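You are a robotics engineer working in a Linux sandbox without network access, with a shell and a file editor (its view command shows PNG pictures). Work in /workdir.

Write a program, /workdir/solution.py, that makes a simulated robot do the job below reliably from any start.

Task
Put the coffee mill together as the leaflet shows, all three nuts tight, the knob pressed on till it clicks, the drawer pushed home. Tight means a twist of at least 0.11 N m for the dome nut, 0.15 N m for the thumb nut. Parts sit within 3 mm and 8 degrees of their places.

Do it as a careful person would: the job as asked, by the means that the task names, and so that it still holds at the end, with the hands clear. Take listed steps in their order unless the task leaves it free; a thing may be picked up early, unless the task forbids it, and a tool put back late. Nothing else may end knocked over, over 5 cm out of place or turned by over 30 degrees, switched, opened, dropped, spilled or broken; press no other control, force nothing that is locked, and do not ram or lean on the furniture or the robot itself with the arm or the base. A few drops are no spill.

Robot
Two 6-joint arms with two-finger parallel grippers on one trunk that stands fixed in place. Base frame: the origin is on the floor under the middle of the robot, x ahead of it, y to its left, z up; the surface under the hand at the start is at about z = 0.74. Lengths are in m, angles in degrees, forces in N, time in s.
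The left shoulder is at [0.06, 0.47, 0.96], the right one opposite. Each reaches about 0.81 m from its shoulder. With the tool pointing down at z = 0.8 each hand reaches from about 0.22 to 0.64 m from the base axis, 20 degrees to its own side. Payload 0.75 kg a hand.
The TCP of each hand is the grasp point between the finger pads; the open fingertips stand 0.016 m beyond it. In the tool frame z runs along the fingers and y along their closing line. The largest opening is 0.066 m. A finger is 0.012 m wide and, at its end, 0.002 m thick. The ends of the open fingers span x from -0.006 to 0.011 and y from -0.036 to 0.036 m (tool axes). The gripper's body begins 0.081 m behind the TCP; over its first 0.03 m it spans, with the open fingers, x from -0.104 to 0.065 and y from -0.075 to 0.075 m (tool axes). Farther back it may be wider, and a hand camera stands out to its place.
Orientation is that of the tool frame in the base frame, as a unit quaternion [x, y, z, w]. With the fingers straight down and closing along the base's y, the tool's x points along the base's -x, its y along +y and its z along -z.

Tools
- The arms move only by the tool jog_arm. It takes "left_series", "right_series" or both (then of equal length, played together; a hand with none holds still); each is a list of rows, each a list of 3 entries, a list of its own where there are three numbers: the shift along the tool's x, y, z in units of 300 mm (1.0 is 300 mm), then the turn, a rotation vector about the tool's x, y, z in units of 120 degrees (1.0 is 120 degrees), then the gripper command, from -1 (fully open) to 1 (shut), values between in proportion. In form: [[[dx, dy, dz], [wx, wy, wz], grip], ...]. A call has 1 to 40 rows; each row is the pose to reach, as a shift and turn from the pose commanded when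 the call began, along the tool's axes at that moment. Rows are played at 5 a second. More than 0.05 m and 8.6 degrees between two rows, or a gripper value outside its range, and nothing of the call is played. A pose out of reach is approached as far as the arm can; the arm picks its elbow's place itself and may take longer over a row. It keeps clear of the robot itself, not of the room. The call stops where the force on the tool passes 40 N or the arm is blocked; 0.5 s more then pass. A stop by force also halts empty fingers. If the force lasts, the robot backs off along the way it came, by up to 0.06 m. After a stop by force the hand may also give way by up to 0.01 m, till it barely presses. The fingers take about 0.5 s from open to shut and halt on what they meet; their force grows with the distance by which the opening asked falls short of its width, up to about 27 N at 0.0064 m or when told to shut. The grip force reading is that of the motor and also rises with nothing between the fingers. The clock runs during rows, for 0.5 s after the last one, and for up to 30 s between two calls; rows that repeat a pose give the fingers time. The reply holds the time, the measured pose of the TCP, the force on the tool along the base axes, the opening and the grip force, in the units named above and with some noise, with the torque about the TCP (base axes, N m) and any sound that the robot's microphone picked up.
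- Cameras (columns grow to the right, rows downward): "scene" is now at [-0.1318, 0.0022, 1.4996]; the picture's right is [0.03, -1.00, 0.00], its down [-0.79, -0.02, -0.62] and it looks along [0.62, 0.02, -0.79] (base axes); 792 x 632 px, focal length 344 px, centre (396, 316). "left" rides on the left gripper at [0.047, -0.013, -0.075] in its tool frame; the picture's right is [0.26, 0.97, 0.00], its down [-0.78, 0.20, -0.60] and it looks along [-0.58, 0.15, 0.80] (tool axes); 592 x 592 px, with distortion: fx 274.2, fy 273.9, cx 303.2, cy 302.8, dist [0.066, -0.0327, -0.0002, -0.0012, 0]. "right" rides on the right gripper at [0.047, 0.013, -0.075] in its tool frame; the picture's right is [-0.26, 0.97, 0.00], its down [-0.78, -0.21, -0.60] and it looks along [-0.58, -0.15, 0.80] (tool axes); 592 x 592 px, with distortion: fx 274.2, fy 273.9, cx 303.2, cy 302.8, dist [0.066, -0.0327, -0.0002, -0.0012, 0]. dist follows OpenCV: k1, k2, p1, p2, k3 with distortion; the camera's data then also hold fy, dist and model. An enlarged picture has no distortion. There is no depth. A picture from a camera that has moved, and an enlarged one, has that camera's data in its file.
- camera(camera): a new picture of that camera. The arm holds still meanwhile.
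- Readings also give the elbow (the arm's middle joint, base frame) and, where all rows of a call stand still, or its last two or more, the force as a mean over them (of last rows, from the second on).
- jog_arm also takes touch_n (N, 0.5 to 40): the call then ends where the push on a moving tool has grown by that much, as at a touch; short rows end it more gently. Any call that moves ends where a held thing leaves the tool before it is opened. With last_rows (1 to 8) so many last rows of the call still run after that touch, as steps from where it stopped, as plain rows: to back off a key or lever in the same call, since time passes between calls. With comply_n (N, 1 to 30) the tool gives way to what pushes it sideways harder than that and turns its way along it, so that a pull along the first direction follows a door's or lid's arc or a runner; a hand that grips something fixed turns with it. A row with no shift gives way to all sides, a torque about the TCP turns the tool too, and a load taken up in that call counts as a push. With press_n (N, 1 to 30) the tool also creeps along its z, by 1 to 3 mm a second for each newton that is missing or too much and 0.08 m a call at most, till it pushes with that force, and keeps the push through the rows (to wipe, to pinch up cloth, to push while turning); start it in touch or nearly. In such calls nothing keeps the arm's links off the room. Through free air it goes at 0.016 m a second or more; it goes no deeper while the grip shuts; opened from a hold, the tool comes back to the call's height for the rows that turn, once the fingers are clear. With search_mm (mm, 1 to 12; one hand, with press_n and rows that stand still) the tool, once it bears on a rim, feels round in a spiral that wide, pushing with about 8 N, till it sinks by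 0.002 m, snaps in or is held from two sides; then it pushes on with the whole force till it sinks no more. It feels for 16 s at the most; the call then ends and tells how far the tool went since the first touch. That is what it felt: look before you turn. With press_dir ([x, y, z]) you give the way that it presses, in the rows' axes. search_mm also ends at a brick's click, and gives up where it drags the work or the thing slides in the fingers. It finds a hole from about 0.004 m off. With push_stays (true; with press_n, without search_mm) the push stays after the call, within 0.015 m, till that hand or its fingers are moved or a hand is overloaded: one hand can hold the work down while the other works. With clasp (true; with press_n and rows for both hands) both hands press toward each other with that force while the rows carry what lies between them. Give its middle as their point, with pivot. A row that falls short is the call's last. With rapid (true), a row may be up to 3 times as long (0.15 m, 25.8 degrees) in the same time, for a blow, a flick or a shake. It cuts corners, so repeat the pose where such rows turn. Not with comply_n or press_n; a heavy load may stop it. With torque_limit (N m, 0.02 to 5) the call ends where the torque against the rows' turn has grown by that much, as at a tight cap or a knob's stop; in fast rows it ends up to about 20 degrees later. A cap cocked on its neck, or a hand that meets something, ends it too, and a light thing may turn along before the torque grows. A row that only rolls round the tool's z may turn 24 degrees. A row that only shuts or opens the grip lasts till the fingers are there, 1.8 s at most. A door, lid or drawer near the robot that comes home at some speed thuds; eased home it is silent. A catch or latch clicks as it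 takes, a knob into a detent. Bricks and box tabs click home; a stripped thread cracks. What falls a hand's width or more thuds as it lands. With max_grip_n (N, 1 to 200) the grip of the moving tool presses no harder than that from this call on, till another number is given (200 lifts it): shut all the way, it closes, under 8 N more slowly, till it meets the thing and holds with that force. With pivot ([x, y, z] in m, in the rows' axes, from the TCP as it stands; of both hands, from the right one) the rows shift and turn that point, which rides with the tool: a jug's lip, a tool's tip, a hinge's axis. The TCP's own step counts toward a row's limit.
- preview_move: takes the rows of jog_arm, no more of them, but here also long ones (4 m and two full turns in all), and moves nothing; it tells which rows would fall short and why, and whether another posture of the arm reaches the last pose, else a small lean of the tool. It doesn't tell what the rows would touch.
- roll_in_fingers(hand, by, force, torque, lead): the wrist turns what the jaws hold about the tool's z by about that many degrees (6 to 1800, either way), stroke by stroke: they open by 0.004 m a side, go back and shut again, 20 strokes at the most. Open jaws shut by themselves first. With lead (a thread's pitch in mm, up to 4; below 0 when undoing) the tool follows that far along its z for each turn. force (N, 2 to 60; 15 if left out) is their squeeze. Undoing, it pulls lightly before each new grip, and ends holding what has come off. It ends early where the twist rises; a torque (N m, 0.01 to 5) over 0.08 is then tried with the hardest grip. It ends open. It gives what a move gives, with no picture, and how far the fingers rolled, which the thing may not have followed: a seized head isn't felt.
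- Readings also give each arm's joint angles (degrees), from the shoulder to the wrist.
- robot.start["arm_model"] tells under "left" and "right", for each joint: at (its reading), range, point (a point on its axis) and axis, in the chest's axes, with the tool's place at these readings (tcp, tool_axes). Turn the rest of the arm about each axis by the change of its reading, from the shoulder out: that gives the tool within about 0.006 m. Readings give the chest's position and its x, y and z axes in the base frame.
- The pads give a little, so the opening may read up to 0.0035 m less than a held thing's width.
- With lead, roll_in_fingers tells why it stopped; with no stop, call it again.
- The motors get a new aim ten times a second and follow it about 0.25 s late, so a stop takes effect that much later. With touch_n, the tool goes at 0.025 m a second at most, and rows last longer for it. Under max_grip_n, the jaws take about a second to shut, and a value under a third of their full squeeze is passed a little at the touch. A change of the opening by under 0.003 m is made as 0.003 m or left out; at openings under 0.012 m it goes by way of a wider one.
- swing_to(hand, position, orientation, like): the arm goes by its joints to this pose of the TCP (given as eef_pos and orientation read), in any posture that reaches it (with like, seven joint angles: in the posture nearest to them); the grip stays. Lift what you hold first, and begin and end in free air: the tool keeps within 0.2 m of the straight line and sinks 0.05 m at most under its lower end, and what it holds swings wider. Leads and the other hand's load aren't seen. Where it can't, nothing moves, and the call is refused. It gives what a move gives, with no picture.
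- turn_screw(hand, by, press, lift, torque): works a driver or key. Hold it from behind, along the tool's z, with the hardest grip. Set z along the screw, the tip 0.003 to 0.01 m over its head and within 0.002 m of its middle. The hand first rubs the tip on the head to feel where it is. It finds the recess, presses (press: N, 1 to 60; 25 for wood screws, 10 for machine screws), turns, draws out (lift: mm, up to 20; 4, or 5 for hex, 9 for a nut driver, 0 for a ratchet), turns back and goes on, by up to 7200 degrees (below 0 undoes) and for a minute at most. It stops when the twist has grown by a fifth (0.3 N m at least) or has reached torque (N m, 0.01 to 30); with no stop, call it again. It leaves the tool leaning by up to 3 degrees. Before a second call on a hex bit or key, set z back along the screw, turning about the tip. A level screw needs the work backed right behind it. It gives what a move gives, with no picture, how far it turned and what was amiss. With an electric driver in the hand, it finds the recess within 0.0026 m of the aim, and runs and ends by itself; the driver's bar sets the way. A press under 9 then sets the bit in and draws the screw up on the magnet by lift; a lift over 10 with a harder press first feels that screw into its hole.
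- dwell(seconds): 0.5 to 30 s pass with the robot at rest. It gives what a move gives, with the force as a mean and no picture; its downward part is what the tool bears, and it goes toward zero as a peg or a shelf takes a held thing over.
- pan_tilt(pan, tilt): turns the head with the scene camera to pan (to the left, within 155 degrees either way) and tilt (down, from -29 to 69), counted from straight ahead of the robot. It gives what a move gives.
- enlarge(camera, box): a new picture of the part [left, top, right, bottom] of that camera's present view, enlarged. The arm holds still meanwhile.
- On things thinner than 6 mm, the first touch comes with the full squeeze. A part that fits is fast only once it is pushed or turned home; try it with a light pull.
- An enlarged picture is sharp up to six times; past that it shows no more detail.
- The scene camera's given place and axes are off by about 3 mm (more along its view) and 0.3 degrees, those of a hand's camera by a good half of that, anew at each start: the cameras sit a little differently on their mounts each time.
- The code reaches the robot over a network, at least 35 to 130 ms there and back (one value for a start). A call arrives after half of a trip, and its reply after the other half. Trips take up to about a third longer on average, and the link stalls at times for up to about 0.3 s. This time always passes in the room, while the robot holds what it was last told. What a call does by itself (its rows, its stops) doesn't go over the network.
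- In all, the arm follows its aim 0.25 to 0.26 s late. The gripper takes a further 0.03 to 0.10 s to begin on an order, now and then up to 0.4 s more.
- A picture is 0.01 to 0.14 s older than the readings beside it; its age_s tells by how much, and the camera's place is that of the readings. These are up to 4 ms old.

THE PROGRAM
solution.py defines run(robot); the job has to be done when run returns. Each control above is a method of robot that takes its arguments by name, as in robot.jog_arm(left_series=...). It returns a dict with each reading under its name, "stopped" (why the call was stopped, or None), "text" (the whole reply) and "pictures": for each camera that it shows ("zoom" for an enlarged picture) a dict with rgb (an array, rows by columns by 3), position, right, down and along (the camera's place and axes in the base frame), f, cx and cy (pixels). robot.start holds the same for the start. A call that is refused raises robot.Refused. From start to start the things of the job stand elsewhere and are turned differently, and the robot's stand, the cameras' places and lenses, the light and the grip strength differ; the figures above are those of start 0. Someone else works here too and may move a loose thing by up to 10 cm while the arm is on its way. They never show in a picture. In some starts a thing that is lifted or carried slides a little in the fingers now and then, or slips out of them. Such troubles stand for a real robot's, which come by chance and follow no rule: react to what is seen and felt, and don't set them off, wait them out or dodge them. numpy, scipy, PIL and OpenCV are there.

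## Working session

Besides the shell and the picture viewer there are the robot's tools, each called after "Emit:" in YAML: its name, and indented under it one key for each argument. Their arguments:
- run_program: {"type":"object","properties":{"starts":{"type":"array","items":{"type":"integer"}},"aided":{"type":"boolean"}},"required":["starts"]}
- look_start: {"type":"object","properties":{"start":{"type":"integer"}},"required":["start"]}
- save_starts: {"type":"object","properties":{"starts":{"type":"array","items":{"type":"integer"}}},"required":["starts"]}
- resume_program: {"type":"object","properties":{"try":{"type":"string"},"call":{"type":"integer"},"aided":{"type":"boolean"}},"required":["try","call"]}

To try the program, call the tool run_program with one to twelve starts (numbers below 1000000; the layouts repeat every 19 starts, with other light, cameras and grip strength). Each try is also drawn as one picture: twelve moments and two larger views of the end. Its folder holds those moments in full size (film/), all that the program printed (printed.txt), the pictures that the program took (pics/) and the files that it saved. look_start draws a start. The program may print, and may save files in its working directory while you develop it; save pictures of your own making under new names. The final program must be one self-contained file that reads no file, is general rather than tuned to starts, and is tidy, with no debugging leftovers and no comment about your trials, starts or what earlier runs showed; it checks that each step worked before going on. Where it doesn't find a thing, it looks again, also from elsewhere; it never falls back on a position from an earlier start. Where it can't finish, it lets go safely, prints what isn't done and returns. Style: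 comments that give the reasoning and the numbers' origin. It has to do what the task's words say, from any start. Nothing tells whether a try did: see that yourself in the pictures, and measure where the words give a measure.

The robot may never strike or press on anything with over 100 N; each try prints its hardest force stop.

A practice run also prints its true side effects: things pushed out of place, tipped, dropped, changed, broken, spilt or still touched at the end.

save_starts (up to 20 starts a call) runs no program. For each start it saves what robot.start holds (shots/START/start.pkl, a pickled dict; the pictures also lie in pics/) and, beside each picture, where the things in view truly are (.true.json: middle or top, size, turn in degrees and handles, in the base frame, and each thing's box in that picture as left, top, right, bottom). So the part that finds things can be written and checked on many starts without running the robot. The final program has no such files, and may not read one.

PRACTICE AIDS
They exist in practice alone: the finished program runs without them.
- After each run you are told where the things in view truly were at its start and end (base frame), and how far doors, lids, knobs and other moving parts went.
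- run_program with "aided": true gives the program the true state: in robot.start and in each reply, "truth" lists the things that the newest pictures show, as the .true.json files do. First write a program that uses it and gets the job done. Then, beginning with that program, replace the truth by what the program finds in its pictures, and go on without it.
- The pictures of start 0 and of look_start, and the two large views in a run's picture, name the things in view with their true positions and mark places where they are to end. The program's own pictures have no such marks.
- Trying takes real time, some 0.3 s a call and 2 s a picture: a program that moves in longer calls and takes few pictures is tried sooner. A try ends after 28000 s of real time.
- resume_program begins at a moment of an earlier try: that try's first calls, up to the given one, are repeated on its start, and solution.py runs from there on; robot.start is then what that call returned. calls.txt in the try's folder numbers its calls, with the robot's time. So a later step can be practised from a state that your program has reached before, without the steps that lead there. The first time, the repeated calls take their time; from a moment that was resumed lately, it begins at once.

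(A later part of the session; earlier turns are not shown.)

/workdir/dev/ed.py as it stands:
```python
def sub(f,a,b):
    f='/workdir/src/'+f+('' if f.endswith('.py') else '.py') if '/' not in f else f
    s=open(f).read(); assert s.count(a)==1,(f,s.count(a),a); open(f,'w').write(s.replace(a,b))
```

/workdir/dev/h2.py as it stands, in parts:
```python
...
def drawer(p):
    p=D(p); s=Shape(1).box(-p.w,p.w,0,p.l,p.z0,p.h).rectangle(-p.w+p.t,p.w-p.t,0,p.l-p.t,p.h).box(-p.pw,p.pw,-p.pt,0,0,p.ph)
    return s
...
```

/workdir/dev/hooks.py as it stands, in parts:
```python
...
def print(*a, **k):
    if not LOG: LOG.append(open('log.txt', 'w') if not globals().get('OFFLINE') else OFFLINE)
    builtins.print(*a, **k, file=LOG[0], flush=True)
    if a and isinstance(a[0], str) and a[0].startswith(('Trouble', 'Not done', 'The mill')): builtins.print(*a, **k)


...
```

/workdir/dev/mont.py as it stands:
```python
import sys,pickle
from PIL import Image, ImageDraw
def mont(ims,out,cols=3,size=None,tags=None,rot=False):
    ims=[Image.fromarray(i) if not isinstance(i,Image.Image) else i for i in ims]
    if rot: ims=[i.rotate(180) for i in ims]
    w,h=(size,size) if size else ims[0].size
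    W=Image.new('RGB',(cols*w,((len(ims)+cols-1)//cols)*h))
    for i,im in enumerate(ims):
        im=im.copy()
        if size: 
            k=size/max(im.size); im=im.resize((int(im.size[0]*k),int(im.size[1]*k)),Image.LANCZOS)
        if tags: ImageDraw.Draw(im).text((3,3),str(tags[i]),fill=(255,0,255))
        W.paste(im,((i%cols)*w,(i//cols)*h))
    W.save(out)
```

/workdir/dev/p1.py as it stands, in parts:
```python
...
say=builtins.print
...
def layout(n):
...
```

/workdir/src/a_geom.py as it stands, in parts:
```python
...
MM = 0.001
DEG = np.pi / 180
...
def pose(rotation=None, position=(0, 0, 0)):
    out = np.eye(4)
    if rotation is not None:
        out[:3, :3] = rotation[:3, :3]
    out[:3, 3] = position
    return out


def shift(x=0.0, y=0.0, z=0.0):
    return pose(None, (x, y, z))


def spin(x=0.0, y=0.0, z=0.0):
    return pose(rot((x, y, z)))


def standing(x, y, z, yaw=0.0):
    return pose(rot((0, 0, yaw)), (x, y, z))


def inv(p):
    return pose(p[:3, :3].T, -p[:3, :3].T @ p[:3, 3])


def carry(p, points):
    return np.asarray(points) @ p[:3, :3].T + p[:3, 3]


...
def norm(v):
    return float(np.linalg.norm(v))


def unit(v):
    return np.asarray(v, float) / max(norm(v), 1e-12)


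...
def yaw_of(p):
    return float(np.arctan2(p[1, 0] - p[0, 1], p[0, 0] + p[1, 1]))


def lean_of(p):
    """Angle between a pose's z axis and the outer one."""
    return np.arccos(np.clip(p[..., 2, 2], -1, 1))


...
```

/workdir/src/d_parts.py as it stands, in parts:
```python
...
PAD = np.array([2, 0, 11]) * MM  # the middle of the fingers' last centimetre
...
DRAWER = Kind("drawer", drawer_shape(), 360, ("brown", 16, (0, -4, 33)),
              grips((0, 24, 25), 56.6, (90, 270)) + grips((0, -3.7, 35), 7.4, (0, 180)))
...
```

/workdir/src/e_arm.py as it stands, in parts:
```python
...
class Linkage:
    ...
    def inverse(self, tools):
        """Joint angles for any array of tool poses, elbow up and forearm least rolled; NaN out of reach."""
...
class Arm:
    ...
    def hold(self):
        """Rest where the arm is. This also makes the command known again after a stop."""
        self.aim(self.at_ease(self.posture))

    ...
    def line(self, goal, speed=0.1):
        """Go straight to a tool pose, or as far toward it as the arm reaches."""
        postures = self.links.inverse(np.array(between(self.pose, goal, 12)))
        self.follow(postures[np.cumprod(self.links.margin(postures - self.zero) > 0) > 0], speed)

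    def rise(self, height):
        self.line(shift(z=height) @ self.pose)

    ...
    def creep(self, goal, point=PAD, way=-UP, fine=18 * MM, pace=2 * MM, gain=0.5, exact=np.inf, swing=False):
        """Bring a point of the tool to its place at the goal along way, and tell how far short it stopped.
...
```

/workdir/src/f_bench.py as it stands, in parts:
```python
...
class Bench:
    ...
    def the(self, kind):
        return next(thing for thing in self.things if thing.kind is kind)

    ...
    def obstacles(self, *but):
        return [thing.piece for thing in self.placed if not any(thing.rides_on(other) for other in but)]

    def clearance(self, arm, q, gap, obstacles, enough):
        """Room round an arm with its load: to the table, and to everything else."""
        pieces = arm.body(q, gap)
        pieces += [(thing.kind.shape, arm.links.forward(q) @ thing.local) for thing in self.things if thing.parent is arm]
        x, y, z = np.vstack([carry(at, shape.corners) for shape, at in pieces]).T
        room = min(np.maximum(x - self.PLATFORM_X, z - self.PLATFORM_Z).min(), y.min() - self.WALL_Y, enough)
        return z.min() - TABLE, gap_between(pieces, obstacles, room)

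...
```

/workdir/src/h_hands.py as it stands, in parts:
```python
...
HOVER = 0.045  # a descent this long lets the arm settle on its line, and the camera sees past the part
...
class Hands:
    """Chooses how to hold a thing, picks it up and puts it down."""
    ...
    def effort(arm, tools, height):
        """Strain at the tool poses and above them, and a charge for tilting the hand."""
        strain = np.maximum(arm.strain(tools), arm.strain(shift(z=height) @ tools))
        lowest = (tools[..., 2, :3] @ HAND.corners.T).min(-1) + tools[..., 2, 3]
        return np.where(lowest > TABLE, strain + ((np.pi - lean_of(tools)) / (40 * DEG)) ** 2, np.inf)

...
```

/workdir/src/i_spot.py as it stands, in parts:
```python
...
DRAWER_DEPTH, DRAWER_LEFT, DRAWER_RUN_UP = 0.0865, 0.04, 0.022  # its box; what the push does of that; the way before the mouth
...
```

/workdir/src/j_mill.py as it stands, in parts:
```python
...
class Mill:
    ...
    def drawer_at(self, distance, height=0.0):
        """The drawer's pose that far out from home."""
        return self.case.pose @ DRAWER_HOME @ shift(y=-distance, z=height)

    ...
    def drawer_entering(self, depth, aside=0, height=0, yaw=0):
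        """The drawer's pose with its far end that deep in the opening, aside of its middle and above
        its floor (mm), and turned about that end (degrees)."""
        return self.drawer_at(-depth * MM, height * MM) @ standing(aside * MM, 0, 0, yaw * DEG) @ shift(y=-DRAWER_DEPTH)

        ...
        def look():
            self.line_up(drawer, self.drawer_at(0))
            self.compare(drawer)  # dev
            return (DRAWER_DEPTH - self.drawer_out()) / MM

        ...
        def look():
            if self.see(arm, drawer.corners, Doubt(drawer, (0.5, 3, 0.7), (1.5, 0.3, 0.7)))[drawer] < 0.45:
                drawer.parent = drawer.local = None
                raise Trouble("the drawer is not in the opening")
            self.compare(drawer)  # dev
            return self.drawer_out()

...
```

```bash
cd /workdir; ls runs/038_start10 | head -30; cat dev/m.py; python3 dev/m.py 038_start10 2 700 17 18; cat dev/rf.py; grep -n "def true_pose" -A14 dev/hooks.py
```

```text
calls.txt
film
film.png
fit001.pkl
fit002.pkl
fit003.pkl
fit004.pkl
fit005.pkl
fit006.pkl
fit007.pkl
fit008.pkl
fit009.pkl
fit010.pkl
fit011.pkl
fit012.pkl
fit013.pkl
fit014.pkl
fit015.pkl
fit016.pkl
fit017.pkl
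fit018.pkl
fit019.pkl
fit020.pkl
fit021.pkl
fit022.pkl
fit023.pkl
fit024.pkl
fit025.pkl
fit026.pkl
fit027.pkl
import sys,glob
sys.path.insert(0,'/workdir/dev')
from PIL import Image, ImageDraw
# m.py run cols height n1 n2 ... : montage of overlays
run,cols,h=sys.argv[1],int(sys.argv[2]),int(sys.argv[3])
ims=[]
for n in sys.argv[4:]:
    f=glob.glob(f'/workdir/runs/{run}/ov{int(n):03d}*')[0] if n.isdigit() else glob.glob(f'/workdir/runs/{run}/{n}*')[0]
    im=Image.open(f).convert('RGB'); im=im.resize((im.size[0]*h//im.size[1],h),Image.LANCZOS); ImageDraw.Draw(im).text((3,3),n,fill=(255,0,255)); ims.append(im)
rows=[ims[i:i+cols] for i in range(0,len(ims),cols)]
W=Image.new('RGB',(max(sum(i.size[0] for i in r) for r in rows),h*len(rows)))
for y,r in enumerate(rows):
    x=0
    for i in r: W.paste(i,(x,y*h)); x+=i.size[0]
W.save('/tmp/m.png')
"""offline refit: from rf import *; b,pics,doubts,d=load('020_start1',13); show(b,pics,'/tmp/a.png')"""
import sys,json,glob,os
sys.path.insert(0,'/workdir/dev')
from mont import mont
from PIL import Image
exec(''.join(open(f).read() for f in sorted(glob.glob('/workdir/src/*.py')))+open('/workdir/dev/hooks.py').read())
os.makedirs('/tmp/rf',exist_ok=True); os.chdir('/tmp/rf')
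def picture(path):
    d=json.load(open(path)); d['rgb']=np.array(Image.open(path[:-5]+'.png').convert('RGB')); return Picture(d)
class A:
    parent=None; pieces=staticmethod(Arm.pieces)
def load(run,n,src=None):
    d=pickle.load(open(f'/workdir/runs/{run}/fit{n:03d}.pkl','rb'))
    metas={f:json.load(open(f)) for f in glob.glob(f'/workdir/runs/{src or run}/pics/*.json') if 'true' not in f}
    pics=[]
    for i,(P,G,f,c) in enumerate(d['cams']):
        best=min(metas,key=lambda k:norm(np.array(metas[k]['position'])-G[:3,3])*1000+abs(metas[k]['f']-f)+abs(metas[k]['cx']-.5-c[0])+norm(np.array(metas[k]['along'])-G[:3,2])*100)
        p=picture(best); p.pose=P; p.path=best; p.fingers=[(FINGER,at) for at in d['fingers'][i]] if 'fingers' in d else [x for _,Q,g in d['arms'] for x in Arm.pieces(Q,g)[:2]]; pics.append(p)
    b=Bench.__new__(Bench); b.arms=[]
    for side,P,gap in d['arms']:
        a=A(); a.side,a.pose,a.local,a.gap=side,P,P,gap; b.arms.append(a)
    b.things=[Thing(KINDS[k],l) for k,l,_ in d['things']]
    for t,(_,_,p) in zip(b.things,d['things']): t.parent=None if p is None else b.things[p] if isinstance(p,int) else b.arms[p=='right']
    b.robot=type('R',(),dict(pics=0,calls=0,t=0,truth=d['truth']))()
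    doubts=[]
    for i,axes,spread,pivot,x in d['doubts']:
        D=Doubt.__new__(Doubt); D.thing,D.axes,D.spread,D.pivot,D.x=b.things[i],axes,spread,pivot,x; doubts.append(D)
    b.the=lambda k,n=0:[t for t in b.things if t.kind is k][n]
    return b,pics,doubts,d
def applied(doubts):
    for D in doubts: D.thing.local=D.local(D.x)
def overlay(b,p,only=None,k=1):
    im=cv2.resize(p.rgb,None,fx=k,fy=k,interpolation=cv2.INTER_CUBIC); back=inv(p.pose)
    hands=[(s,lambda x,at=back@at:at,.3*MM) for s,at in p.fingers]
    for t in b.placed:
        if only and t.kind not in only: continue
        s=Sight(p,t.kind.shape,lambda x,t=t:back@t.pose,[(o.kind.shape,lambda x,o=o:back@o.pose,.4*MM) for o in b.placed if o is not t]+hands)
        s.sample(None)
        for u in np.rint((p.pixels(carry(back@t.pose,s.points))+.5)*k-.5).astype(int): im[max(u[1],0):u[1]+2,max(u[0],0):u[0]+2]=(0,255,0)
    return im
def show(b,pics,out='/tmp/a.png',**k): mont([overlay(b,p,**k) for p in pics],out,len(pics))
def truth(d): return [(t['name'],t['centre'],t['yaw'],t['tilt'],t['foot_top_z']) for t in d['truth']]
def sights_of(b,pictures,doubts):
    ends=np.cumsum([len(d.spread) for d in doubts]); slots={d.thing:(d,slice(e-len(d.spread),e)) for d,e in zip(doubts,ends)}
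    def where(t,x):
        local=slots[t][0].local(x[slots[t][1]]) if t in slots else t.local
        return local if t.parent is None else where(t.parent,x)@local
    out=[]
    for p in pictures:
        back=inv(p.pose); places={t:lambda x,t=t,back=back:back@where(t,x) for t in b.placed}
        hands=[(s,lambda x,at=back@at:at,.3*MM) for s,at in p.fingers]
        for t in b.placed:
            if any(t.rides_on(r) for r in slots):
                s=Sight(p,t.kind.shape,places[t],[(o.kind.shape,pl,.4*MM) for o,pl in places.items() if o is not t]+hands); s.kind=t.kind; out.append(s)
    return out,np.concatenate([d.spread for d in doubts])
def bundle(kind,make,P,free,fits,reach=(6,5,4,3,2.5,2,1.5,1.5),sig=2.0):
    """fits: list of (bench,pics,doubts); fits the shape parameters of kind and each fit's unknowns"""
    P=dict(P); P0=dict(P); X=[np.zeros(sum(len(d.spread) for d in f[2])) for f in fits]
    for r in reach:
        kind.shape=sh=make(P); pert=[make({**P,k:P[k]+1e-4}) for k in free]
        H=np.eye(len(free))/sig**2; bb=np.array([P0[k]-P[k] for k in free])/sig**2; keep=[]
        for gi,f in enumerate(fits):
            sights,sp=sights_of(*f); X[gi]=x=refine(sights,X[gi],sp,reaches=(r,)*2)[0]
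            A=np.eye(len(x)); a=-x/sp; B=np.zeros((len(x),len(free)))
            for s in sights:
                if s.support==0: continue
                found,w=s.found; here=s.place(x); eye=inv(here)[:3,3]
                px,n,rates=s.linearise(x,np.diag(sp)); e=((found-px)*n).sum(1)/3; Dm=np.zeros((len(px),len(free)))
                if s.kind is kind:
                    p0=sh.outline(eye)[0]
                    for j,q in enumerate(pert):
                        p1=q.outline(eye)[0]
                        if len(p1)==len(p0): Dm[:,j]=((s.picture.pixels(carry(here,p1[s.index]))-s.picture.pixels(carry(here,p0[s.index])))*n).sum(1)/1e-4/3
                Jx=np.einsum('ni,nik->nk',n,rates)/3
                A+=Jx.T@(Jx*w[:,None]); a+=Jx.T@(w*e); B+=Jx.T@(Dm*w[:,None]); H+=Dm.T@(Dm*w[:,None]); bb+=Dm.T@(w*e)
            H-=B.T@np.linalg.solve(A,B); bb-=B.T@np.linalg.solve(A,a); keep.append((A,a,B,sp))
        dd=np.linalg.solve(H,bb); dd*=min(1,1.5/np.abs(dd).max())
        for k,v in zip(free,dd): P[k]+=float(v)
        for gi,(A,a,B,sp) in enumerate(keep): X[gi]=X[gi]+np.linalg.solve(A,a-B@dd)*sp
    print(' '.join(f'{k}={P[k]:.2f}({s:.2f})' for k,s in zip(free,np.sqrt(np.diag(np.linalg.inv(H))))))
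    kind.shape=make(P)
    for f,x in zip(fits,X):
        i=0
        for d in f[2]: v=x[i:i+len(d.spread)]; i+=len(v); d.thing.local=d.local(v); print('  ',d.thing.kind.name,(v@d.axes)[:3]/MM,(v@d.axes)[3:]/DEG,end='')
        print()
    return P
31:def true_pose(t):
32-    k = TRUE_NAMES[t['name']]
33-    W = standing(*t['centre'][:2], t['foot_top_z'][0], t['yaw'] * DEG)
34-    if t['tilt'] > 45:
35-        return standing(*t['centre'], t['yaw'] * DEG + np.pi) @ spin(y=t['tilt'] * DEG) @ shift(*-k.shape.middle)
36-    return W @ shift(*(-k.shape.middle * [1, 1, 0]))
37-
38-
39-COUNT = [0]
40-def fitted(self, pictures, sights, x, slots):
41-    COUNT[0] += 1
42-    ims = []
43-    for p in pictures:
44-        im = p.rgb.copy()
45-        for own in sights.values():
```

View /tmp/m.png

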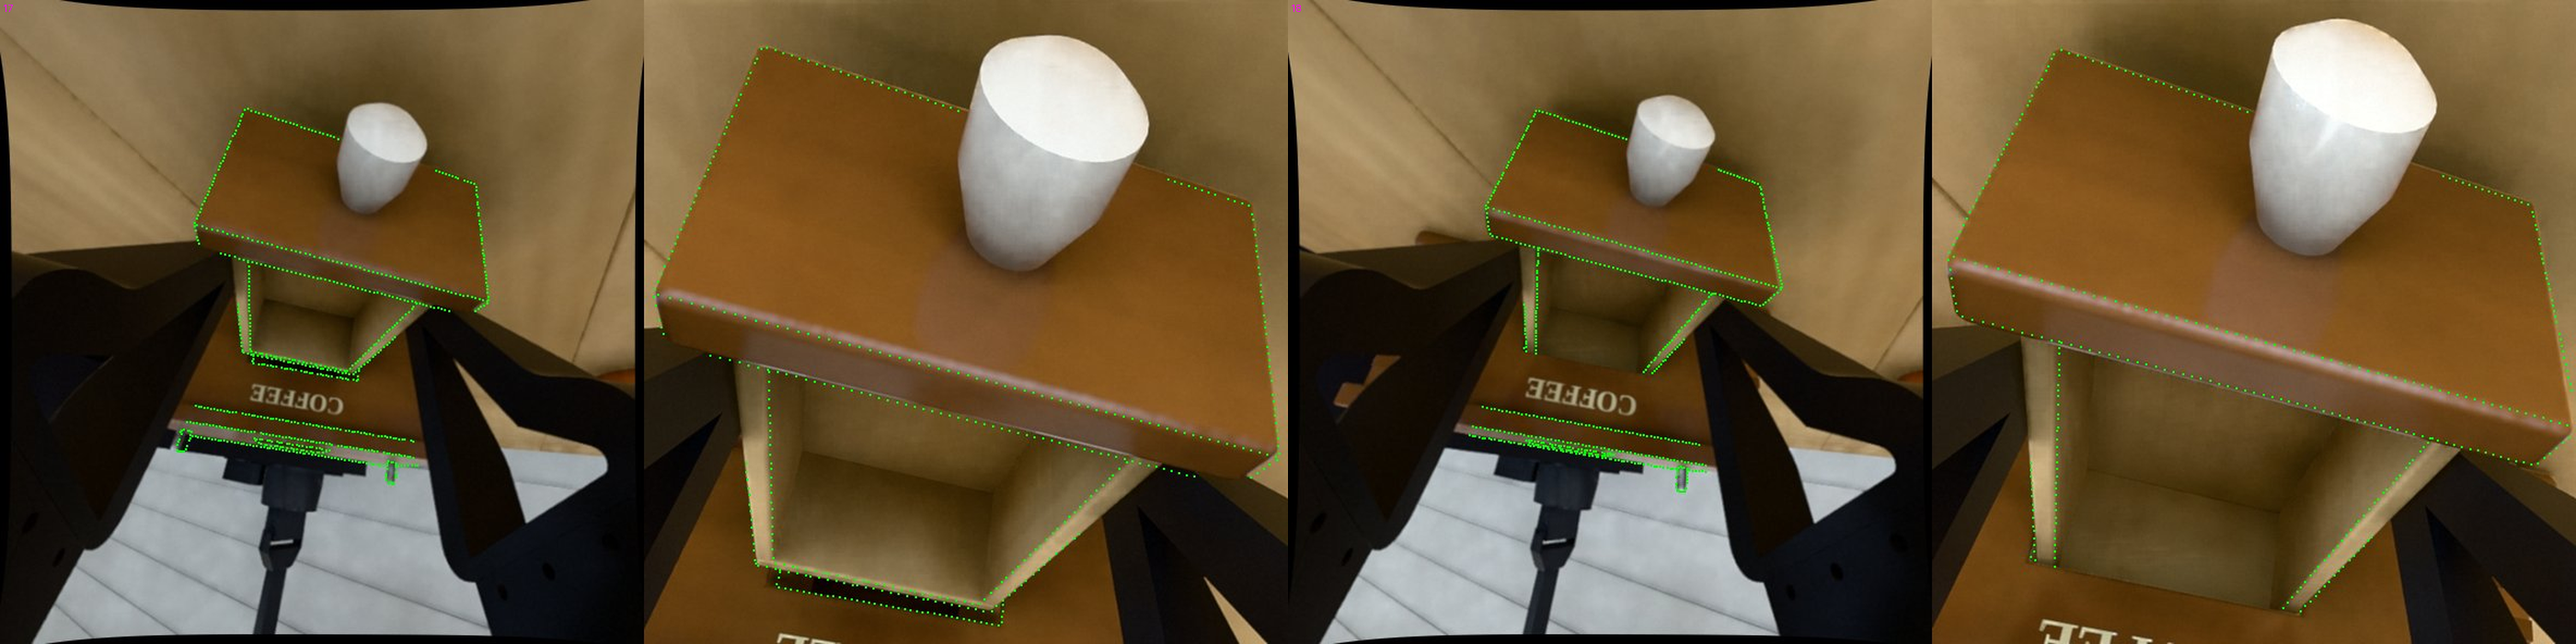

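```bash
cd /workdir; cp -r src dev/old/src_ctx6; cat dev/ed.py; cat dev/dry.sh; cat dev/p1.py; cat src/g_survey.py
```

```text
def sub(f,a,b):
    f='/workdir/src/'+f+('' if f.endswith('.py') else '.py') if '/' not in f else f
    s=open(f).read(); assert s.count(a)==1,(f,s.count(a),a); open(f,'w').write(s.replace(a,b))
cd /workdir
(timeout 570 python dev/p1.py 0 2 4 6 8 10 12 14 16 18 > /tmp/o1 2>&1 &  timeout 570 python dev/p1.py 1 3 5 7 9 11 13 15 17 > /tmp/o2 2>&1; wait); cat /tmp/o1 /tmp/o2 | grep -v "The mill" | sed -E 's/ [a-z]+:[lr](0|1)\.[0-9]\/[0-9]+/./g'
# kinematic dry run of the whole job on the saved layouts
import sys,json,glob,io as _io
OFFLINE=sys.stdout if '-v' in sys.argv else _io.StringIO()
exec(''.join(open(f).read() for f in sorted(glob.glob('/workdir/src/*.py')))+open('/workdir/dev/hooks.py').read())
say=builtins.print
class Fake:
    class Refused(Exception): pass
    def __init__(s,n): s.start=pickle.load(open(f'/workdir/shots/{n}/start.pkl','rb')); s.calls=0; s.t=0; s.truth=[]; s.width={'left':0,'right':0}; s.cmd={}; s.open={'left':.066,'right':.066}; s.worst=(1,'')
    def reply(s):
        r={'text':'heard: snap' if getattr(s,'pressing',0) else '' ,'stopped':None}
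        for a in s.bench.arms:
            c=s.cmd.setdefault(a.side,a.read); q=a.links.inverse(c)
            assert np.isfinite(q).all()
            r.update({a.side+'_joint angles':np.insert(q/DEG,2,0),a.side+'_finger_gap':max(s.open[a.side],s.width[a.side]),a.side+'_wrist_force':[0,0,0],a.side+'_torque':[0,0,0.3],a.side+'_orientation':Rotation.from_matrix(c[:3,:3]).as_quat(),a.side+'_eef_pos':c[:3,3]})
        s.calls+=1; return r
    def jog_arm(s,left_series=None,right_series=None,**o):
        side='left' if left_series else 'right'; rows=left_series or right_series; assert 0<len(rows)<=40
        s.pressing='press_n' in o; s.reply(); c0=last=s.cmd[side]
        for d,w,g in rows:
            c=c0@pose(rot(np.array(w)*120*DEG),np.array(d)*.3); st=inv(last)@c; rv=rotvec(st)
            assert norm(st[:3,3])<=.05 and (norm(rv)<8.6*DEG or norm(rv)<24*DEG and norm(rv[:2])<1e-4 and norm(st[:3,3])<1e-4),(st,rv/DEG)
            last=c
        s.cmd[side]=last; s.open[side]=(1-g)*.033; s.t+=len(rows)*.2+.6
        if s.open[side]>s.width[side]: s.width[side]=0
        return s.reply()
    def swing_to(s,hand,position,orientation,like): s.cmd[hand]=pose(Rotation.from_quat(orientation).as_matrix(),position); s.t+=.9; return s.reply()
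Arm.STICKING=Arm.STICKING*0; Arm.fit_mount=lambda s,p:s.given_mount
Bench.snap=lambda s,arm,points=None:None
Bench.measure=lambda s,p,d:{t:1. for t in s.things}
Bench.evidence=lambda s,p,shape,places,but:np.eye(len(places))[15 if shape is SQUARE else 0]*50
Mill.checkpoint=lambda s,n:None
Job.look_round=lambda s:None
def _rec(s): raise SystemError
_tr=Bench.travel
def tr(s,arm,tool,alone=True):
    try: _tr(s,arm,tool,alone)
    except Trouble:
        o=s.other(arm); ob=s.obstacles(arm)+o.body(o.posture,o.gap)
        say('   TRAVEL',[f.name for f in traceback.extract_stack()][-5:],(arm.posture/DEG).round(),(arm.links.inverse(tool)/DEG).round(),[[round(min(s.clearance(arm,q+arm.SHOULDER*r*DEG,max(arm.gap,arm.opening),ob,.05))*1e3) for r in (0,4,8,16,26)] for q in np.linspace(arm.posture,arm.links.inverse(tool),5)]); raise
Bench.travel=tr
Job.recover=_rec
_pick=Hands.pick
def pick(s,thing,plan):
    s.bench.robot.width[plan.arm.side]=0; so=plan.arm.set_opening
    def f(o): s.bench.robot.width[plan.arm.side]=plan.grip.width; so(o)
    plan.arm.set_opening=f; _pick(s,thing,plan); del plan.arm.set_opening
    OUT.append(f'{thing.kind.name.split()[0]}:{plan.arm.side[0]}{plan.cost:.1f}/{180-lean_of(plan.goal@plan.grip.tool)/DEG:.0f}')
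Hands.pick=pick
_turn=NutHand.turn
def turn(s,span,pace,squeeze,count=1,**o):
    _turn(s,span,pace,squeeze,count,**o)
    if o: s.seat.assume(s.nut,0); return np.inf
    s.mill.cone.local=s.mill.cone.local@spin(z=-span); return 0
NutHand.turn=turn
_ph=Nuts.plan_hold
def ph(s,*a):
    r=_ph(s,*a); OUT.append(f'[{r[0].side[0]} az{r[1]/DEG:.0f} dir{(r[2]+yaw_of(s.mill.case.pose))/DEG%360:.0f} tilt{180-lean_of(r[3].tool)/DEG:.0f} up{int(r[3].tool[2,0]>0)}]'); return r
Nuts.plan_hold=ph
def layout(n):
    r=Fake(n); job=Job(r); r.bench=job.bench; T={}
    for f in glob.glob(f'/workdir/shots/{n}/pics/*.true.json'):
        for t in json.load(open(f))['things']:
            if t['name'] in TRUE_NAMES and t['centre'][0]<1: T[(t['name'],*t['centre'])]=t
    for t in T.values():
        th=next((th for th in job.bench.things if th.kind is TRUE_NAMES[t['name']] and th.local is None),None)
        if th and th.kind is not LEAFLET: th.local=true_pose(t)
    edge=.295 if n in (6,11) else .15 if n in (4,5,7) else .245
    job.survey.edges=np.array([[-1,0,edge],[1,0,-.9],[0,1,-.7],[0,-1,-.6]])
    for th in job.survey.missing:
        if th.kind.grips:
            th.local=standing(.45,.3,TABLE); th.local=next(job.hands.free_spots(th,th.kind.rests[0]))[0]; OUT.append('+'+th.kind.name)
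    return job
if __name__=='__main__':
  for n in [int(a) for a in sys.argv[1:] if a!='-v'] or range(19):
    OUT=[]; job=layout(n); t0=time.time()
    try: job.run()
    except SystemError: pass
    c=job.mill.case.pose
    say(n,c[:2,3]/MM,round(yaw_of(c)/DEG),' '.join(OUT),'t',round(job.bench.robot.t),'calls',job.bench.robot.calls,'cpu',round(time.time()-t0),flush=True)


# ---------------------------------------------------------------- finding things

class Survey:
    """Finds the table, and on it the things whose place is not known."""

    # Large things come first: what they cover is then no longer mistaken for a small thing.
    ROUNDS = ((LEAFLET,), (CASE,), (HOPPER, BLOCK), (DRAWER, KNOB, RING, CRANK),
              (COLLAR, DOME_NUT, SPRING, BUSH, THUMB_NUT, THUMB_NUT), (CONE,))

    def __init__(self, bench):
        self.bench, self.edges, self.refuted = bench, None, []
        bench.things = [Thing(kind) for kinds in self.ROUNDS for kind in kinds]

    def on_table(self, points, margin):
        """Which of the points are over the table, by at least margin."""
        return (points[..., :2] @ self.edges[:, :2].T + self.edges[:, 2] < -margin).all(-1)

    def scene(self):
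        """The table as the scene camera sees it, pieced together from four times enlarged tiles."""
        robot = self.bench.robot
        whole = Picture(robot.camera(camera="scene")["pictures"]["scene"])
        pixels = whole.pixels(carry(inv(whole.pose), list(product((0.18, 0.8), (-0.6, 0.7), (TABLE, TABLE + 0.1)))))
        low, high, tile = np.maximum(pixels.min(0), 0), np.minimum(pixels.max(0), whole.size), whole.size // 4
        count = np.ceil((high - low) / tile).astype(int)
        first = np.clip((low + high - count * tile) // 2, 0, whole.size - count * tile).astype(int)
        tiles = []
        for row, column in np.ndindex(*count[::-1]):
            (left, top), (right, bottom) = first + tile * (column, row), first + tile * (column + 1, row + 1)
            part = robot.enlarge(camera="scene", box=[int(n) for n in (left, top, right, bottom)])["pictures"]["zoom"]
            # Each tile is exposed by itself, so its brighter half is matched to the whole picture.
            small = cv2.resize(part["rgb"], tuple(tile), interpolation=cv2.INTER_AREA) + 1.0
            gains = (whole.rgb[top:bottom, left:right] + 1.0) / small
            gain = np.median(gains[small.sum(2) >= np.median(small.sum(2))], 0)
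            tiles.append({**part, "rgb": np.clip(part["rgb"] * gain, 0, 255).astype(np.uint8)})
        rows = [np.hstack([part["rgb"] for part in tiles[n:n + count[0]]]) for n in range(0, len(tiles), count[0])]
        return Picture({**tiles[0], "rgb": np.vstack(rows)})

    def find_table(self, picture):
        """The table's outline is the hull of the largest stretch of wood."""
        cell = 4 * MM
        wood = (picture.from_above(picture.colours()["wood"], TABLE, cell) > 0.5).astype(np.uint8)
        count, labels, stats, _ = cv2.connectedComponentsWithStats(cv2.morphologyEx(
            cv2.morphologyEx(wood, cv2.MORPH_CLOSE, np.ones((3, 3))), cv2.MORPH_OPEN, np.ones((7, 7))))
        if count < 2:
            raise Trouble("the table is not to be seen")
        self.edges = ConvexHull(np.argwhere(labels == 1 + stats[1:, cv2.CC_STAT_AREA].argmax()) * cell + FIELD[0]).equations

    def spots(self, picture, mask, kind, height):
        """The few places where a kind's mark may be: peaks of its colour at that height."""
        cell = max(kind.patch / 6, 1.5 * MM)
        share = cv2.GaussianBlur(picture.from_above(mask, TABLE + height, cell), (0, 0), 0.7 * kind.patch / cell)
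        peaks = (share > 0.06) & (share >= cv2.dilate(share, np.ones((9, 9))))
        places = (np.argwhere(peaks) * cell + FIELD[0])[np.argsort(-share[peaks])]
        places = [np.r_[place, TABLE + height] for place in places[self.on_table(places, 0.012)][:40]]
        return [place for n, place in enumerate(places) if all(norm(place - p) > kind.patch for p in places[:n])][:12 if kind is CONE else 6]

    @staticmethod
    def rough(picture, kind, rest, spot):
        """The best pose with the mark near spot, by trying all turns and shifts in a small picture."""
        shape = kind.shape
        part = picture.around(spot, shape.radius + norm(kind.mark - shape.middle), 70)
        back, rest = inv(part.pose), shift(*-carry(rest, kind.mark)) @ rest
        rates = np.array([part.pixels(carry(back, spot + step)) - part.pixels(carry(back, spot)) for step in np.eye(3)[:2] * MM])
        reach = (0.9 * kind.patch + 3 * MM) / MM
        steps = np.array(list(product(np.linspace(-reach, reach, 15), repeat=2)))
        period = kind.period if lean_of(rest) < DEG or lean_of(rest) > 179 * DEG else 2 * np.pi
        found = []
        # The leaflet faces the robot.
        for yaw in np.arange(-150, -29, 5) * DEG if kind is LEAFLET else np.arange(0, max(period, DEG), 10 * DEG):
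            at = standing(*spot, yaw) @ rest
            sight = Sight(part, shape, lambda x, at=at: back @ at)
            sight.sample(NONE, 90)
            scores = sight.likeness(NONE, 4, steps @ rates)
            found.append((scores.max(), shift(*steps[scores.argmax()] * MM) @ at))
        return max(found, key=lambda guess: guess[0])

    def fine(self, picture, kind, guess):
        """Fit a guess. Tells how well the edges then agree, and the pose."""
        middle = carry(guess, kind.shape.middle)
        part = picture.around(middle, kind.shape.radius, 150)
        back = inv(part.pose)
        doubt = Doubt(Thing(kind, guess), np.array([1, 1, 0]) * (1 + 0.04 * kind.shape.radius / MM), (0, 0, 4), middle)
        screens = [(shape, lambda x, at=back @ at: at, MM) for shape, at in self.bench.obstacles() + picture.fingers]
        sight, whole = (Sight(part, kind.shape, lambda x: back @ doubt.local(x), s) for s in (screens, []))
        x = refine([sight], search([sight], np.zeros(3), np.diag(doubt.spread), 900), doubt.spread, (3, 2, 1.5))[0]
        sight.sample(x, 10 ** 4)
        whole.sample(x, 10 ** 4)
        # What is mostly hidden counts for less, and so does what leaves clear edges unexplained.
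        shown = min(len(sight.points) / max(0.6 * len(whole.points), 1), 1)
        drawn = np.zeros(part.rgb.shape[:2], np.uint8)
        drawn[tuple(np.rint(part.pixels(carry(sight.place(x), sight.points))).astype(int).T[::-1])] = 1
        edges = part.edge_maps(0).max(0) ** 4 * cv2.dilate(part.covered([(kind.shape, doubt.local(x))]), np.ones((13, 13)))
        explained = (edges * cv2.dilate(drawn, np.ones((5, 5)))).sum() / (edges.sum() + 1e-6)
        return sight.likeness(x, 0)[0] * shown * (0.5 + 0.5 * explained), doubt.local(x)

    def find(self, picture, rounds=ROUNDS + ROUNDS[3:]):
        """Seek in a picture all things whose place is not known."""
        colours = picture.colours()
        for kinds in rounds:
            missing = [thing for thing in self.bench.things if thing.local is None and thing.kind in kinds]
            if not missing:
                continue
            free = cv2.dilate(picture.covered(self.bench.obstacles() + picture.fingers), np.ones((9, 9))) == 0
            found = []
            for kind in {thing.kind for thing in missing}:
                guesses = [self.rough(picture, kind, rest, spot) for rest in kind.rests
                           for spot in self.spots(picture, colours[kind.colour] & free, kind, carry(rest, kind.mark)[2])]
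                for _, guess in sorted(guesses, key=lambda guess: -guess[0])[:9]:
                    score, place = self.fine(picture, kind, guess)
                    # Parts mostly stand upright, and a place that a close look has refuted is less likely.
                    score -= 0.04 * (lean_of(place) > 30 * DEG and kind is not KNOB) + 0.1 * sum(
                        sort is kind and norm(offset(at, place)[:3]) < 0.015 for sort, at in self.refuted)
                    found.append((score, kind, place))
            for score, kind, place in sorted(found, key=lambda f: -f[0]):
                thing = next((thing for thing in missing if thing.kind is kind and thing.local is None), None)
                self.rated(score, kind, place, thing)  # dev
                middle = carry(place, [kind.shape.middle])
                taken = any(shape.distance(carry(inv(at), middle), 1) < 5 * MM for shape, at in self.bench.obstacles())
                # True fits score 0.4 to 0.8, the leaflet with its print 0.33 or more; false ones stay under 0.3.
                if thing and not taken and score > (0.2 if kind is LEAFLET else 0.32):
                    thing.local = place

    @property
    def missing(self):
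        return [thing for thing in self.bench.things if thing.local is None]

    def overview(self):
        """Forget where the loose things were, and find them anew with the scene camera."""
        bench, case = self.bench, self.bench.the(CASE)
        for arm in bench.arms:
            bench.park(arm)
        bench.tell(bench.robot.pan_tilt(pan=0, tilt=48))
        picture = self.scene()
        if self.edges is None:
            self.find_table(picture)
        loose = {thing: thing.local for thing in bench.placed if thing.parent is None and thing.kind.grips}
        riders = [thing for thing in bench.things if thing is not case and thing.rides_on(case)]
        bench.things = [thing for thing in bench.things if thing not in riders]
        for thing in loose:
            thing.local = None
        self.find(picture, self.ROUNDS[:2])
        bench.things += riders
        if case in loose:
            # The mill may hide much of the case, and it looks the same from both ends.
            flips = [loose[case]] if case.local is None else [case.local, case.local @ spin(z=np.pi)]
            case.local = min(flips, key=lambda flip: abs(offset(flip, loose[case])[5]))
        if case.local is None:
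            raise Trouble("the case is not to be seen")
        bench.see_opening(picture)
        self.find(picture)
        for thing in loose.keys() & set(self.missing):
            # What is merely hidden now still is where it was.
            if bench.hidden(picture, thing.kind.shape, loose[thing]):
                thing.local = loose[thing]
        for thing in bench.placed:
            if thing.parent is None and (thing not in loose or thing.local is not loose[thing]) and thing.kind.grips:
                thing.local = bench.scene_error @ thing.local

    def look_behind(self, points):
        """Seek what is still missing with the hand cameras, round each of the points."""
        bench = self.bench
        for point in points:
            for arm in sorted(bench.arms, key=lambda arm: norm(arm.links.shoulder - point)):
                tool = bench.viewpoint(arm, point, 0.2, tilt=5 * DEG) if any(t.kind.grips for t in self.missing) else None
                if tool is not None:
                    bench.travel(arm, tool)
                    self.find(bench.snap(arm))

    def blind_spots(self):
        """Where the scene camera cannot look: behind the taller things, and at the foot of the platform."""
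        eye = np.array(self.bench.robot.start["pictures"]["scene"]["position"])
        tops = [carry(thing.pose, thing.kind.shape.middle * [1, 1, 0]) + UP * height for thing in self.bench.placed
                for kind, height in ((CASE, 0.11), (HOPPER, 0.05), (DRAWER, 0.05)) if thing.kind is kind and thing.parent is None]
        return [eye + (top - eye) * (eye[2] - TABLE) / (eye[2] - top[2]) for top in tops] + [
            np.array([0.24, y, TABLE]) for y in (0.35, 0.1, -0.1, -0.35)]
```

```bash
cd /workdir; cat > /tmp/e1.py <<'EOF'
import sys; sys.path.insert(0,'/workdir/dev')
from ed import sub
sub('j_mill','''    def drawer_entering(self, depth, aside=0, height=0, yaw=0):
        """The drawer's pose with its far end that deep in the opening, aside of its middle and above
        its floor (mm), and turned about that end (degrees)."""
        return self.drawer_at(-depth * MM, height * MM) @ standing(aside * MM, 0, 0, yaw * DEG) @ shift(y=-DRAWER_DEPTH)
''','''    def drawer_entering(self, depth, aside=0, height=0, yaw=0, dip=0):
        """The drawer's pose with its far end that deep in the opening, aside of its middle and above
        its floor (mm), and turned and dipped about that end (degrees)."""
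        end = self.drawer_at(-depth * MM, height * MM) @ standing(aside * MM, 0, 0, yaw * DEG)
        return end @ spin(x=-dip * DEG) @ shift(y=-DRAWER_DEPTH)
''')
sub('j_mill','''        if y > 0 and abs(x) < 0.03 and z < 0.03:
            drawer.parent.line(''','''        if y > 0 and abs(x) < 0.03 and z < 0.03:
            # It jams if its front hangs low.
            drawer.parent.rise(max(3 * MM - z, 0))
            drawer.parent.line(''')
sub('j_mill','''        edge, which lines the other corner up."""
        def place(depth, aside=0, height=0.5, yaw=0):
            return self.drawer_entering(depth, aside * side, height, yaw * side) @ inv(drawer.local)

        def move(tool, way, **options):
            arm.creep(tool, carry(drawer.local, [0, DRAWER_DEPTH, 0]), self.case.pose[:3, :3] @ unit(way), **options)
''','''        edge, which lines the other corner up. It also comes with its far end dipped by 4 degrees, because
        the hand sinks by up to 5 mm on the way in."""
        def place(depth, aside=0, height=1.0, yaw=0, dip=4):
            return self.drawer_entering(depth, aside * side, height, yaw * side, dip) @ inv(drawer.local)

        def move(tool, way, point=None, **options):
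            point = carry(drawer.local, [0, DRAWER_DEPTH, 0]) if point is None else point
            arm.creep(tool, point, self.case.pose[:3, :3] @ unit(way), **options)
''')
sub('j_mill','''            # A drawer that is stuck pushes the case along, so its depth is looked at after each stretch.
            before, depth = -np.inf, 3
            while before + 4 < depth < last - 5:
                entering = before < 0
                move(place(min(depth + 14, last), entering, yaw=3 * entering), (0, 1, 0), pace=3 * MM, gain=0.4, swing=True)
                arm.hold()
                before, depth = depth, look()
''','''            move(place(17, 1, 1, 3), (0, 1, 0), pace=3 * MM, gain=0.4, swing=True)
            arm.hold()
            # Now the opening guides the far end and the drawer swings in the pads, so it is the pads that are
            # steered; from here the drawer is measured 2 mm too high. One that is stuck pushes the case
            # along, so its depth is looked at after each stretch.
            before, depth = 3, look()
            while before + 4 < depth < last - 5:
                move(place(min(depth + 14, last), height=3, dip=0), (0, 1, 0), PAD, pace=3 * MM, gain=0.4, swing=True)
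                arm.hold()
                before, depth = depth, look()
''')
sub('l_run','''            except (Trouble, self.bench.robot.Refused) as trouble:
                print(f"Trouble: {trouble}.")''','''            except Exception as trouble:  # whatever went wrong, the hands have to be cleared
                print(f"Trouble: {trouble}.")
                if not isinstance(trouble, Trouble): print('Trouble', traceback.format_exc())  # dev''')
EOF
python3 /tmp/e1.py; grep -n "^import\|^from" dev/hooks.py src/*.py; sed -n 1,117p src/a_geom.py; timeout 500 python dev/p1.py 17 -v 2>&1 | grep -v "creep\|height\|^gap\|^pick" | tail -30 | cut -c1-250
```

```text
dev/hooks.py:4:import pickle, time, io, base64, zlib, traceback
dev/hooks.py:133:import builtins
src/a_geom.py:1:from collections import namedtuple
src/a_geom.py:2:from copy import copy
src/a_geom.py:3:from functools import partial
src/a_geom.py:4:from itertools import combinations, product
src/a_geom.py:6:import cv2
src/a_geom.py:7:import numpy as np
src/a_geom.py:8:from scipy.optimize import least_squares
src/a_geom.py:9:from scipy.spatial import ConvexHull, KDTree
src/a_geom.py:10:from scipy.spatial.transform import Rotation
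from collections import namedtuple
from copy import copy
from functools import partial
from itertools import combinations, product

import cv2
import numpy as np
from scipy.optimize import least_squares
from scipy.spatial import ConvexHull, KDTree
from scipy.spatial.transform import Rotation

MM = 0.001
DEG = np.pi / 180
UP = np.array([0.0, 0.0, 1.0])
TABLE = 0.74  # the height of the work surface, as the task gives it


class Trouble(Exception):
    """A step went wrong in a way that another look and another try may mend."""


# ---------------------------------------------------------------- geometry

def rot(vector):
    """Rotation matrix of a rotation vector."""
    return cv2.Rodrigues(np.asarray(vector, float))[0]


def rotvec(matrix):
    return Rotation.from_matrix(matrix[:3, :3]).as_rotvec()


def about(axis, angles):
    """Rotation matrices about the axis with that number, for any array of angles."""
    i, j = (axis + 1) % 3, (axis + 2) % 3
    out = np.zeros(np.shape(angles) + (3, 3))
    out[..., axis, axis] = 1
    out[..., i, i] = out[..., j, j] = np.cos(angles)
    out[..., j, i] = np.sin(angles)
    out[..., i, j] = -out[..., j, i]
    return out


def pose(rotation=None, position=(0, 0, 0)):
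    out = np.eye(4)
    if rotation is not None:
        out[:3, :3] = rotation[:3, :3]
    out[:3, 3] = position
    return out


def shift(x=0.0, y=0.0, z=0.0):
    return pose(None, (x, y, z))


def spin(x=0.0, y=0.0, z=0.0):
    return pose(rot((x, y, z)))


def standing(x, y, z, yaw=0.0):
    return pose(rot((0, 0, yaw)), (x, y, z))


def inv(p):
    return pose(p[:3, :3].T, -p[:3, :3].T @ p[:3, 3])


def carry(p, points):
    return np.asarray(points) @ p[:3, :3].T + p[:3, 3]


def nudged(p, six, pivot=None):
    """The pose shifted, and turned about the pivot or its own origin, along the outer axes."""
    turn = rot(six[3:6])
    pivot = p[:3, 3] if pivot is None else pivot
    return pose(turn @ p[:3, :3], turn @ (p[:3, 3] - pivot) + pivot + six[:3])


def offset(a, b):
    """The six numbers that nudge pose a into pose b."""
    return np.r_[b[:3, 3] - a[:3, 3], rotvec(b[:3, :3] @ a[:3, :3].T)]


def between(a, b, count):
    """Evenly spaced poses after a, up to b."""
    step = offset(a, b) / count
    return [nudged(a, step * (k + 1)) for k in range(count)]


def twins(p, period):
    """The poses that come to the same for a thing with that period about its z; 0 is for a round one."""
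    return [p @ spin(z=angle) for angle in np.arange(0, 2 * np.pi - 1e-6, period or 15 * DEG)]


def norm(v):
    return float(np.linalg.norm(v))


def unit(v):
    return np.asarray(v, float) / max(norm(v), 1e-12)


def wrap(angle, period=2 * np.pi):
    return (angle + period / 2) % period - period / 2


def yaw_of(p):
    return float(np.arctan2(p[1, 0] - p[0, 1], p[0, 0] + p[1, 1]))


def lean_of(p):
    """Angle between a pose's z axis and the outer one."""
    return np.arccos(np.clip(p[..., 2, 2], -1, 1))


def upright(p):
    return lean_of(p) < 30 * DEG
    def _rec(s): raise SystemError
                 ^^^^^^^^^^^^^^^^^
SystemError

Trouble Traceback (most recent call last):
  File "<string>", line 2408, in attempt
  File "/workdir/dev/p1.py", line 33, in _rec
    def _rec(s): raise SystemError
                 ^^^^^^^^^^^^^^^^^
SystemError

Trouble: .
Trouble: .
Trouble Traceback (most recent call last):
  File "<string>", line 2408, in attempt
  File "/workdir/dev/p1.py", line 33, in _rec
    def _rec(s): raise SystemError
                 ^^^^^^^^^^^^^^^^^
SystemError

Trouble Traceback (most recent call last):
  File "<string>", line 2408, in attempt
  File "/workdir/dev/p1.py", line 33, in _rec
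    def _rec(s): raise SystemError
                 ^^^^^^^^^^^^^^^^^
SystemError

Not done: the drawer pushed home.
Not done: the drawer pushed home.
17 [360.  30.] 135 knob:r0.8/2 crank:l0.0/0 case:l1.5/0 cone:l0.0/0 ring:l0.2/10 hopper:r1.2/10 thumb:r0.3/10 thumb:l0.0/0 bush:l0.4/10 spring:l0.2/0 collar:r1.3/10 crank:l0.3/0 dome:r0.7/10 [l az150 dir305 tilt70 up1] knob:r2.5/18 knob:r2.4/40 t 762
```

Emit:
look_start:
  start: 17

```text
t: 0.0
left_eef_pos: [0.2808, 0.0725, 1.0685]
left_orientation: [0.001, 1.0, 0.005, -0.004]
left_wrist_force: [-0.1, 0.7, 0.6]
left_torque: [0.01, -0.01, 0.01]
left_finger_gap: 0.0659
left_finger_force: 0.0
left_joint angles: [60.9, 20.5, 0.0, 60.2, 0.1, 99.9, 60.8]
left_elbow: [0.138, 0.329, 1.22]
right_eef_pos: [0.2629, -0.1225, 1.088]
right_orientation: [0.0, 1.0, -0.005, -0.002]
right_wrist_force: [-0.2, -0.3, -0.5]
right_torque: [0.03, -0.02, 0.02]
right_finger_gap: 0.0659
right_finger_force: 0.0
right_joint angles: [59.8, 9.3, 0.0, 72.8, -0.1, 98.5, 59.8]
right_elbow: [0.1139, -0.3771, 1.2459]
chest position: [0.0, 0.0001, 0.96]
chest axes: [[1.0, 0.0, 0.0], [0.0, 1.0, 0.0], [0.0, 0.0, 1.0]]
head pan, tilt: [9.2, 49.1]
pictures: runs/039_start17/pics/000_scene.png, runs/039_start17/pics/000_right.png, runs/039_start17/pics/000_left.png
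```

View /workdir/runs/039_start17/pics/000_scene.png

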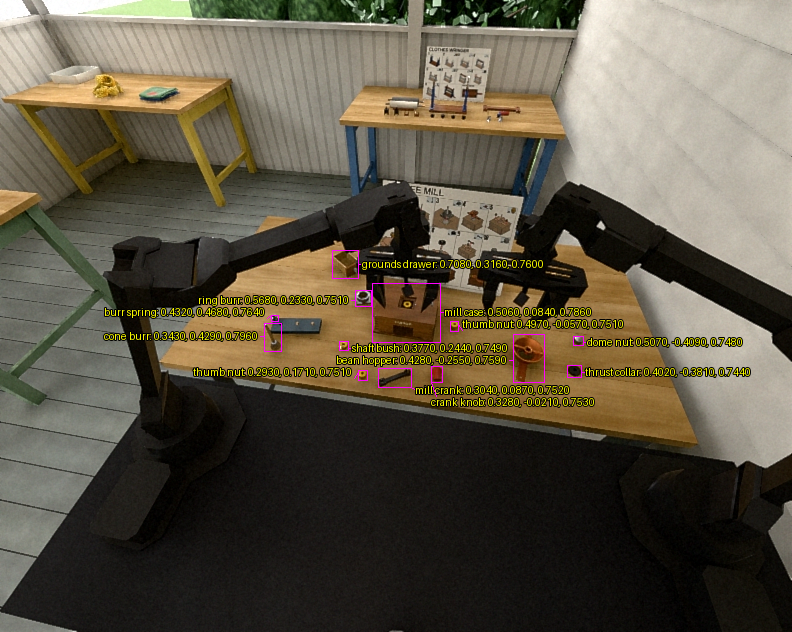

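```bash
cd /workdir; sed -i 's/raise SystemError/raise SystemExit/; s/except SystemError/except SystemExit/' dev/p1.py; cat > /tmp/t17.py <<'EOF'
import sys
sys.argv=['x']
__name__='x'
exec(open('/workdir/dev/p1.py').read())
OUT=[]
job=layout(17); b=job.bench; d=b.the(DRAWER)
say(d.pose[:3,3]/MM, yaw_of(d.pose)/DEG)
for t in b.placed: say(t.kind.name,(t.pose[:3,3]/MM).round(),round(yaw_of(t.pose)/DEG))
arm=b.arms[0]; say(arm.links.upper,arm.links.fore,arm.links.hand)
for i,g in enumerate(DRAWER.grips):
    tool=d.pose@g.tool
    w=carry(tool,[0,0,-arm.links.hand])
    e=Hands.effort(arm,tool,HOVER)
    say(i,g.width,round(180-lean_of(tool)/DEG),round(norm(w-arm.links.shoulder),3),e, (arm.links.inverse(tool)/DEG).round(), np.isfinite(e) and [ (np.array(b.clearance(arm,arm.links.inverse(tool),g.width+.008,o,.01))*1e3).round(1) for o in ([d.piece],b.obstacles(d))])
EOF
python /tmp/t17.py
```

```text
[688.2 292.4 740. ] -40.0
case [506.  84. 740.] -92
hopper [ 428. -255.  740.] -12
drawer [688. 292. 740.] -40
knob [311. -23. 750.] 8
ring burr [568. 233. 740.] -72
crank [284. 117. 740.] -57
collar [ 402. -381.  740.] -116
dome nut [ 507. -409.  740.] -62
spring [432. 468. 756.] -85
bush [377. 244. 740.] 63
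thumb nut [293. 171. 740.] 22
thumb nut [497. -57. 740.] -66
cone burr [343. 429. 740.] 148
0.30586150460625144 0.3000611271057949 0.19981423873187815
0 0.056600000000000004 30 0.717 inf [ 6. nan nan nan nan nan] False
1 0.056600000000000004 15 0.69 inf [10. nan nan nan nan nan] False
2 0.056600000000000004 0 0.664 inf [14. nan nan nan nan nan] False
3 0.056600000000000004 10 0.649 inf [17. nan nan nan nan nan] False
4 0.056600000000000004 20 0.635 inf [20. nan nan nan nan nan] False
5 0.056600000000000004 30 0.624 inf [22. nan nan nan nan nan] False
6 0.056600000000000004 40 0.617 inf [25. nan nan nan nan nan] False
7 0.056600000000000004 48 0.613 inf [27. nan nan nan nan nan] False
8 0.056600000000000004 30 0.623 inf [23. nan nan nan nan nan] False
9 0.056600000000000004 15 0.64 inf [18. nan nan nan nan nan] False
10 0.056600000000000004 0 0.662 inf [14. nan nan nan nan nan] False
11 0.056600000000000004 10 0.679 inf [11. nan nan nan nan nan] False
12 0.056600000000000004 20 0.697 inf [ 9. nan nan nan nan nan] False
13 0.056600000000000004 30 0.715 inf [ 6. nan nan nan nan nan] False
14 0.056600000000000004 40 0.732 inf [ 4. nan nan nan nan nan] False
15 0.056600000000000004 48 0.746 inf [ 3. nan nan nan nan nan] False
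16 0.0074 30 0.751 inf [19. nan nan nan nan nan] False
17 0.0074 15 0.704 inf [18. nan nan nan nan nan] False
18 0.0074 0 0.654 inf [16. nan nan nan nan nan] False
19 0.0074 10 0.62 inf [15. nan nan nan nan nan] False
20 0.0074 20 0.588 2.3399707312653217 [ 13.  63.  39.  10.  60. -30.] [array([30., -3.]), array([30., 10.])]
21 0.0074 30 0.558 0.898026618616692 [ 12.  56.  57.  21.  42. -41.] [array([30., -3.]), array([30., 10.])]
22 0.0074 40 0.532 2.0409847089576703 [ 10.  52.  68.  41.  29. -60.] [array([30., -3.]), array([30., 10.])]
23 0.0074 48 0.515 4.147881575915583 [  9.  51.  75.  67.  25. -87.] [array([30., -3.]), array([30., 10.])]
24 0.0074 30 0.555 2.380358206925353 [ 12.  55.  58.  21.  41. 139.] [array([30., -3.]), array([30., 10.])]
25 0.0074 15 0.6 inf [ 14.  69.  27.   7.  71. 152.] False
26 0.0074 0 0.65 inf [16. nan nan nan nan nan] False
27 0.0074 10 0.684 inf [17. nan nan nan nan nan] False
28 0.0074 20 0.716 inf [18. nan nan nan nan nan] False
29 0.0074 30 0.747 inf [19. nan nan nan nan nan] False
30 0.0074 40 0.776 inf [20. nan nan nan nan nan] False
31 0.0074 48 0.797 inf [21. nan nan nan nan nan] False
```

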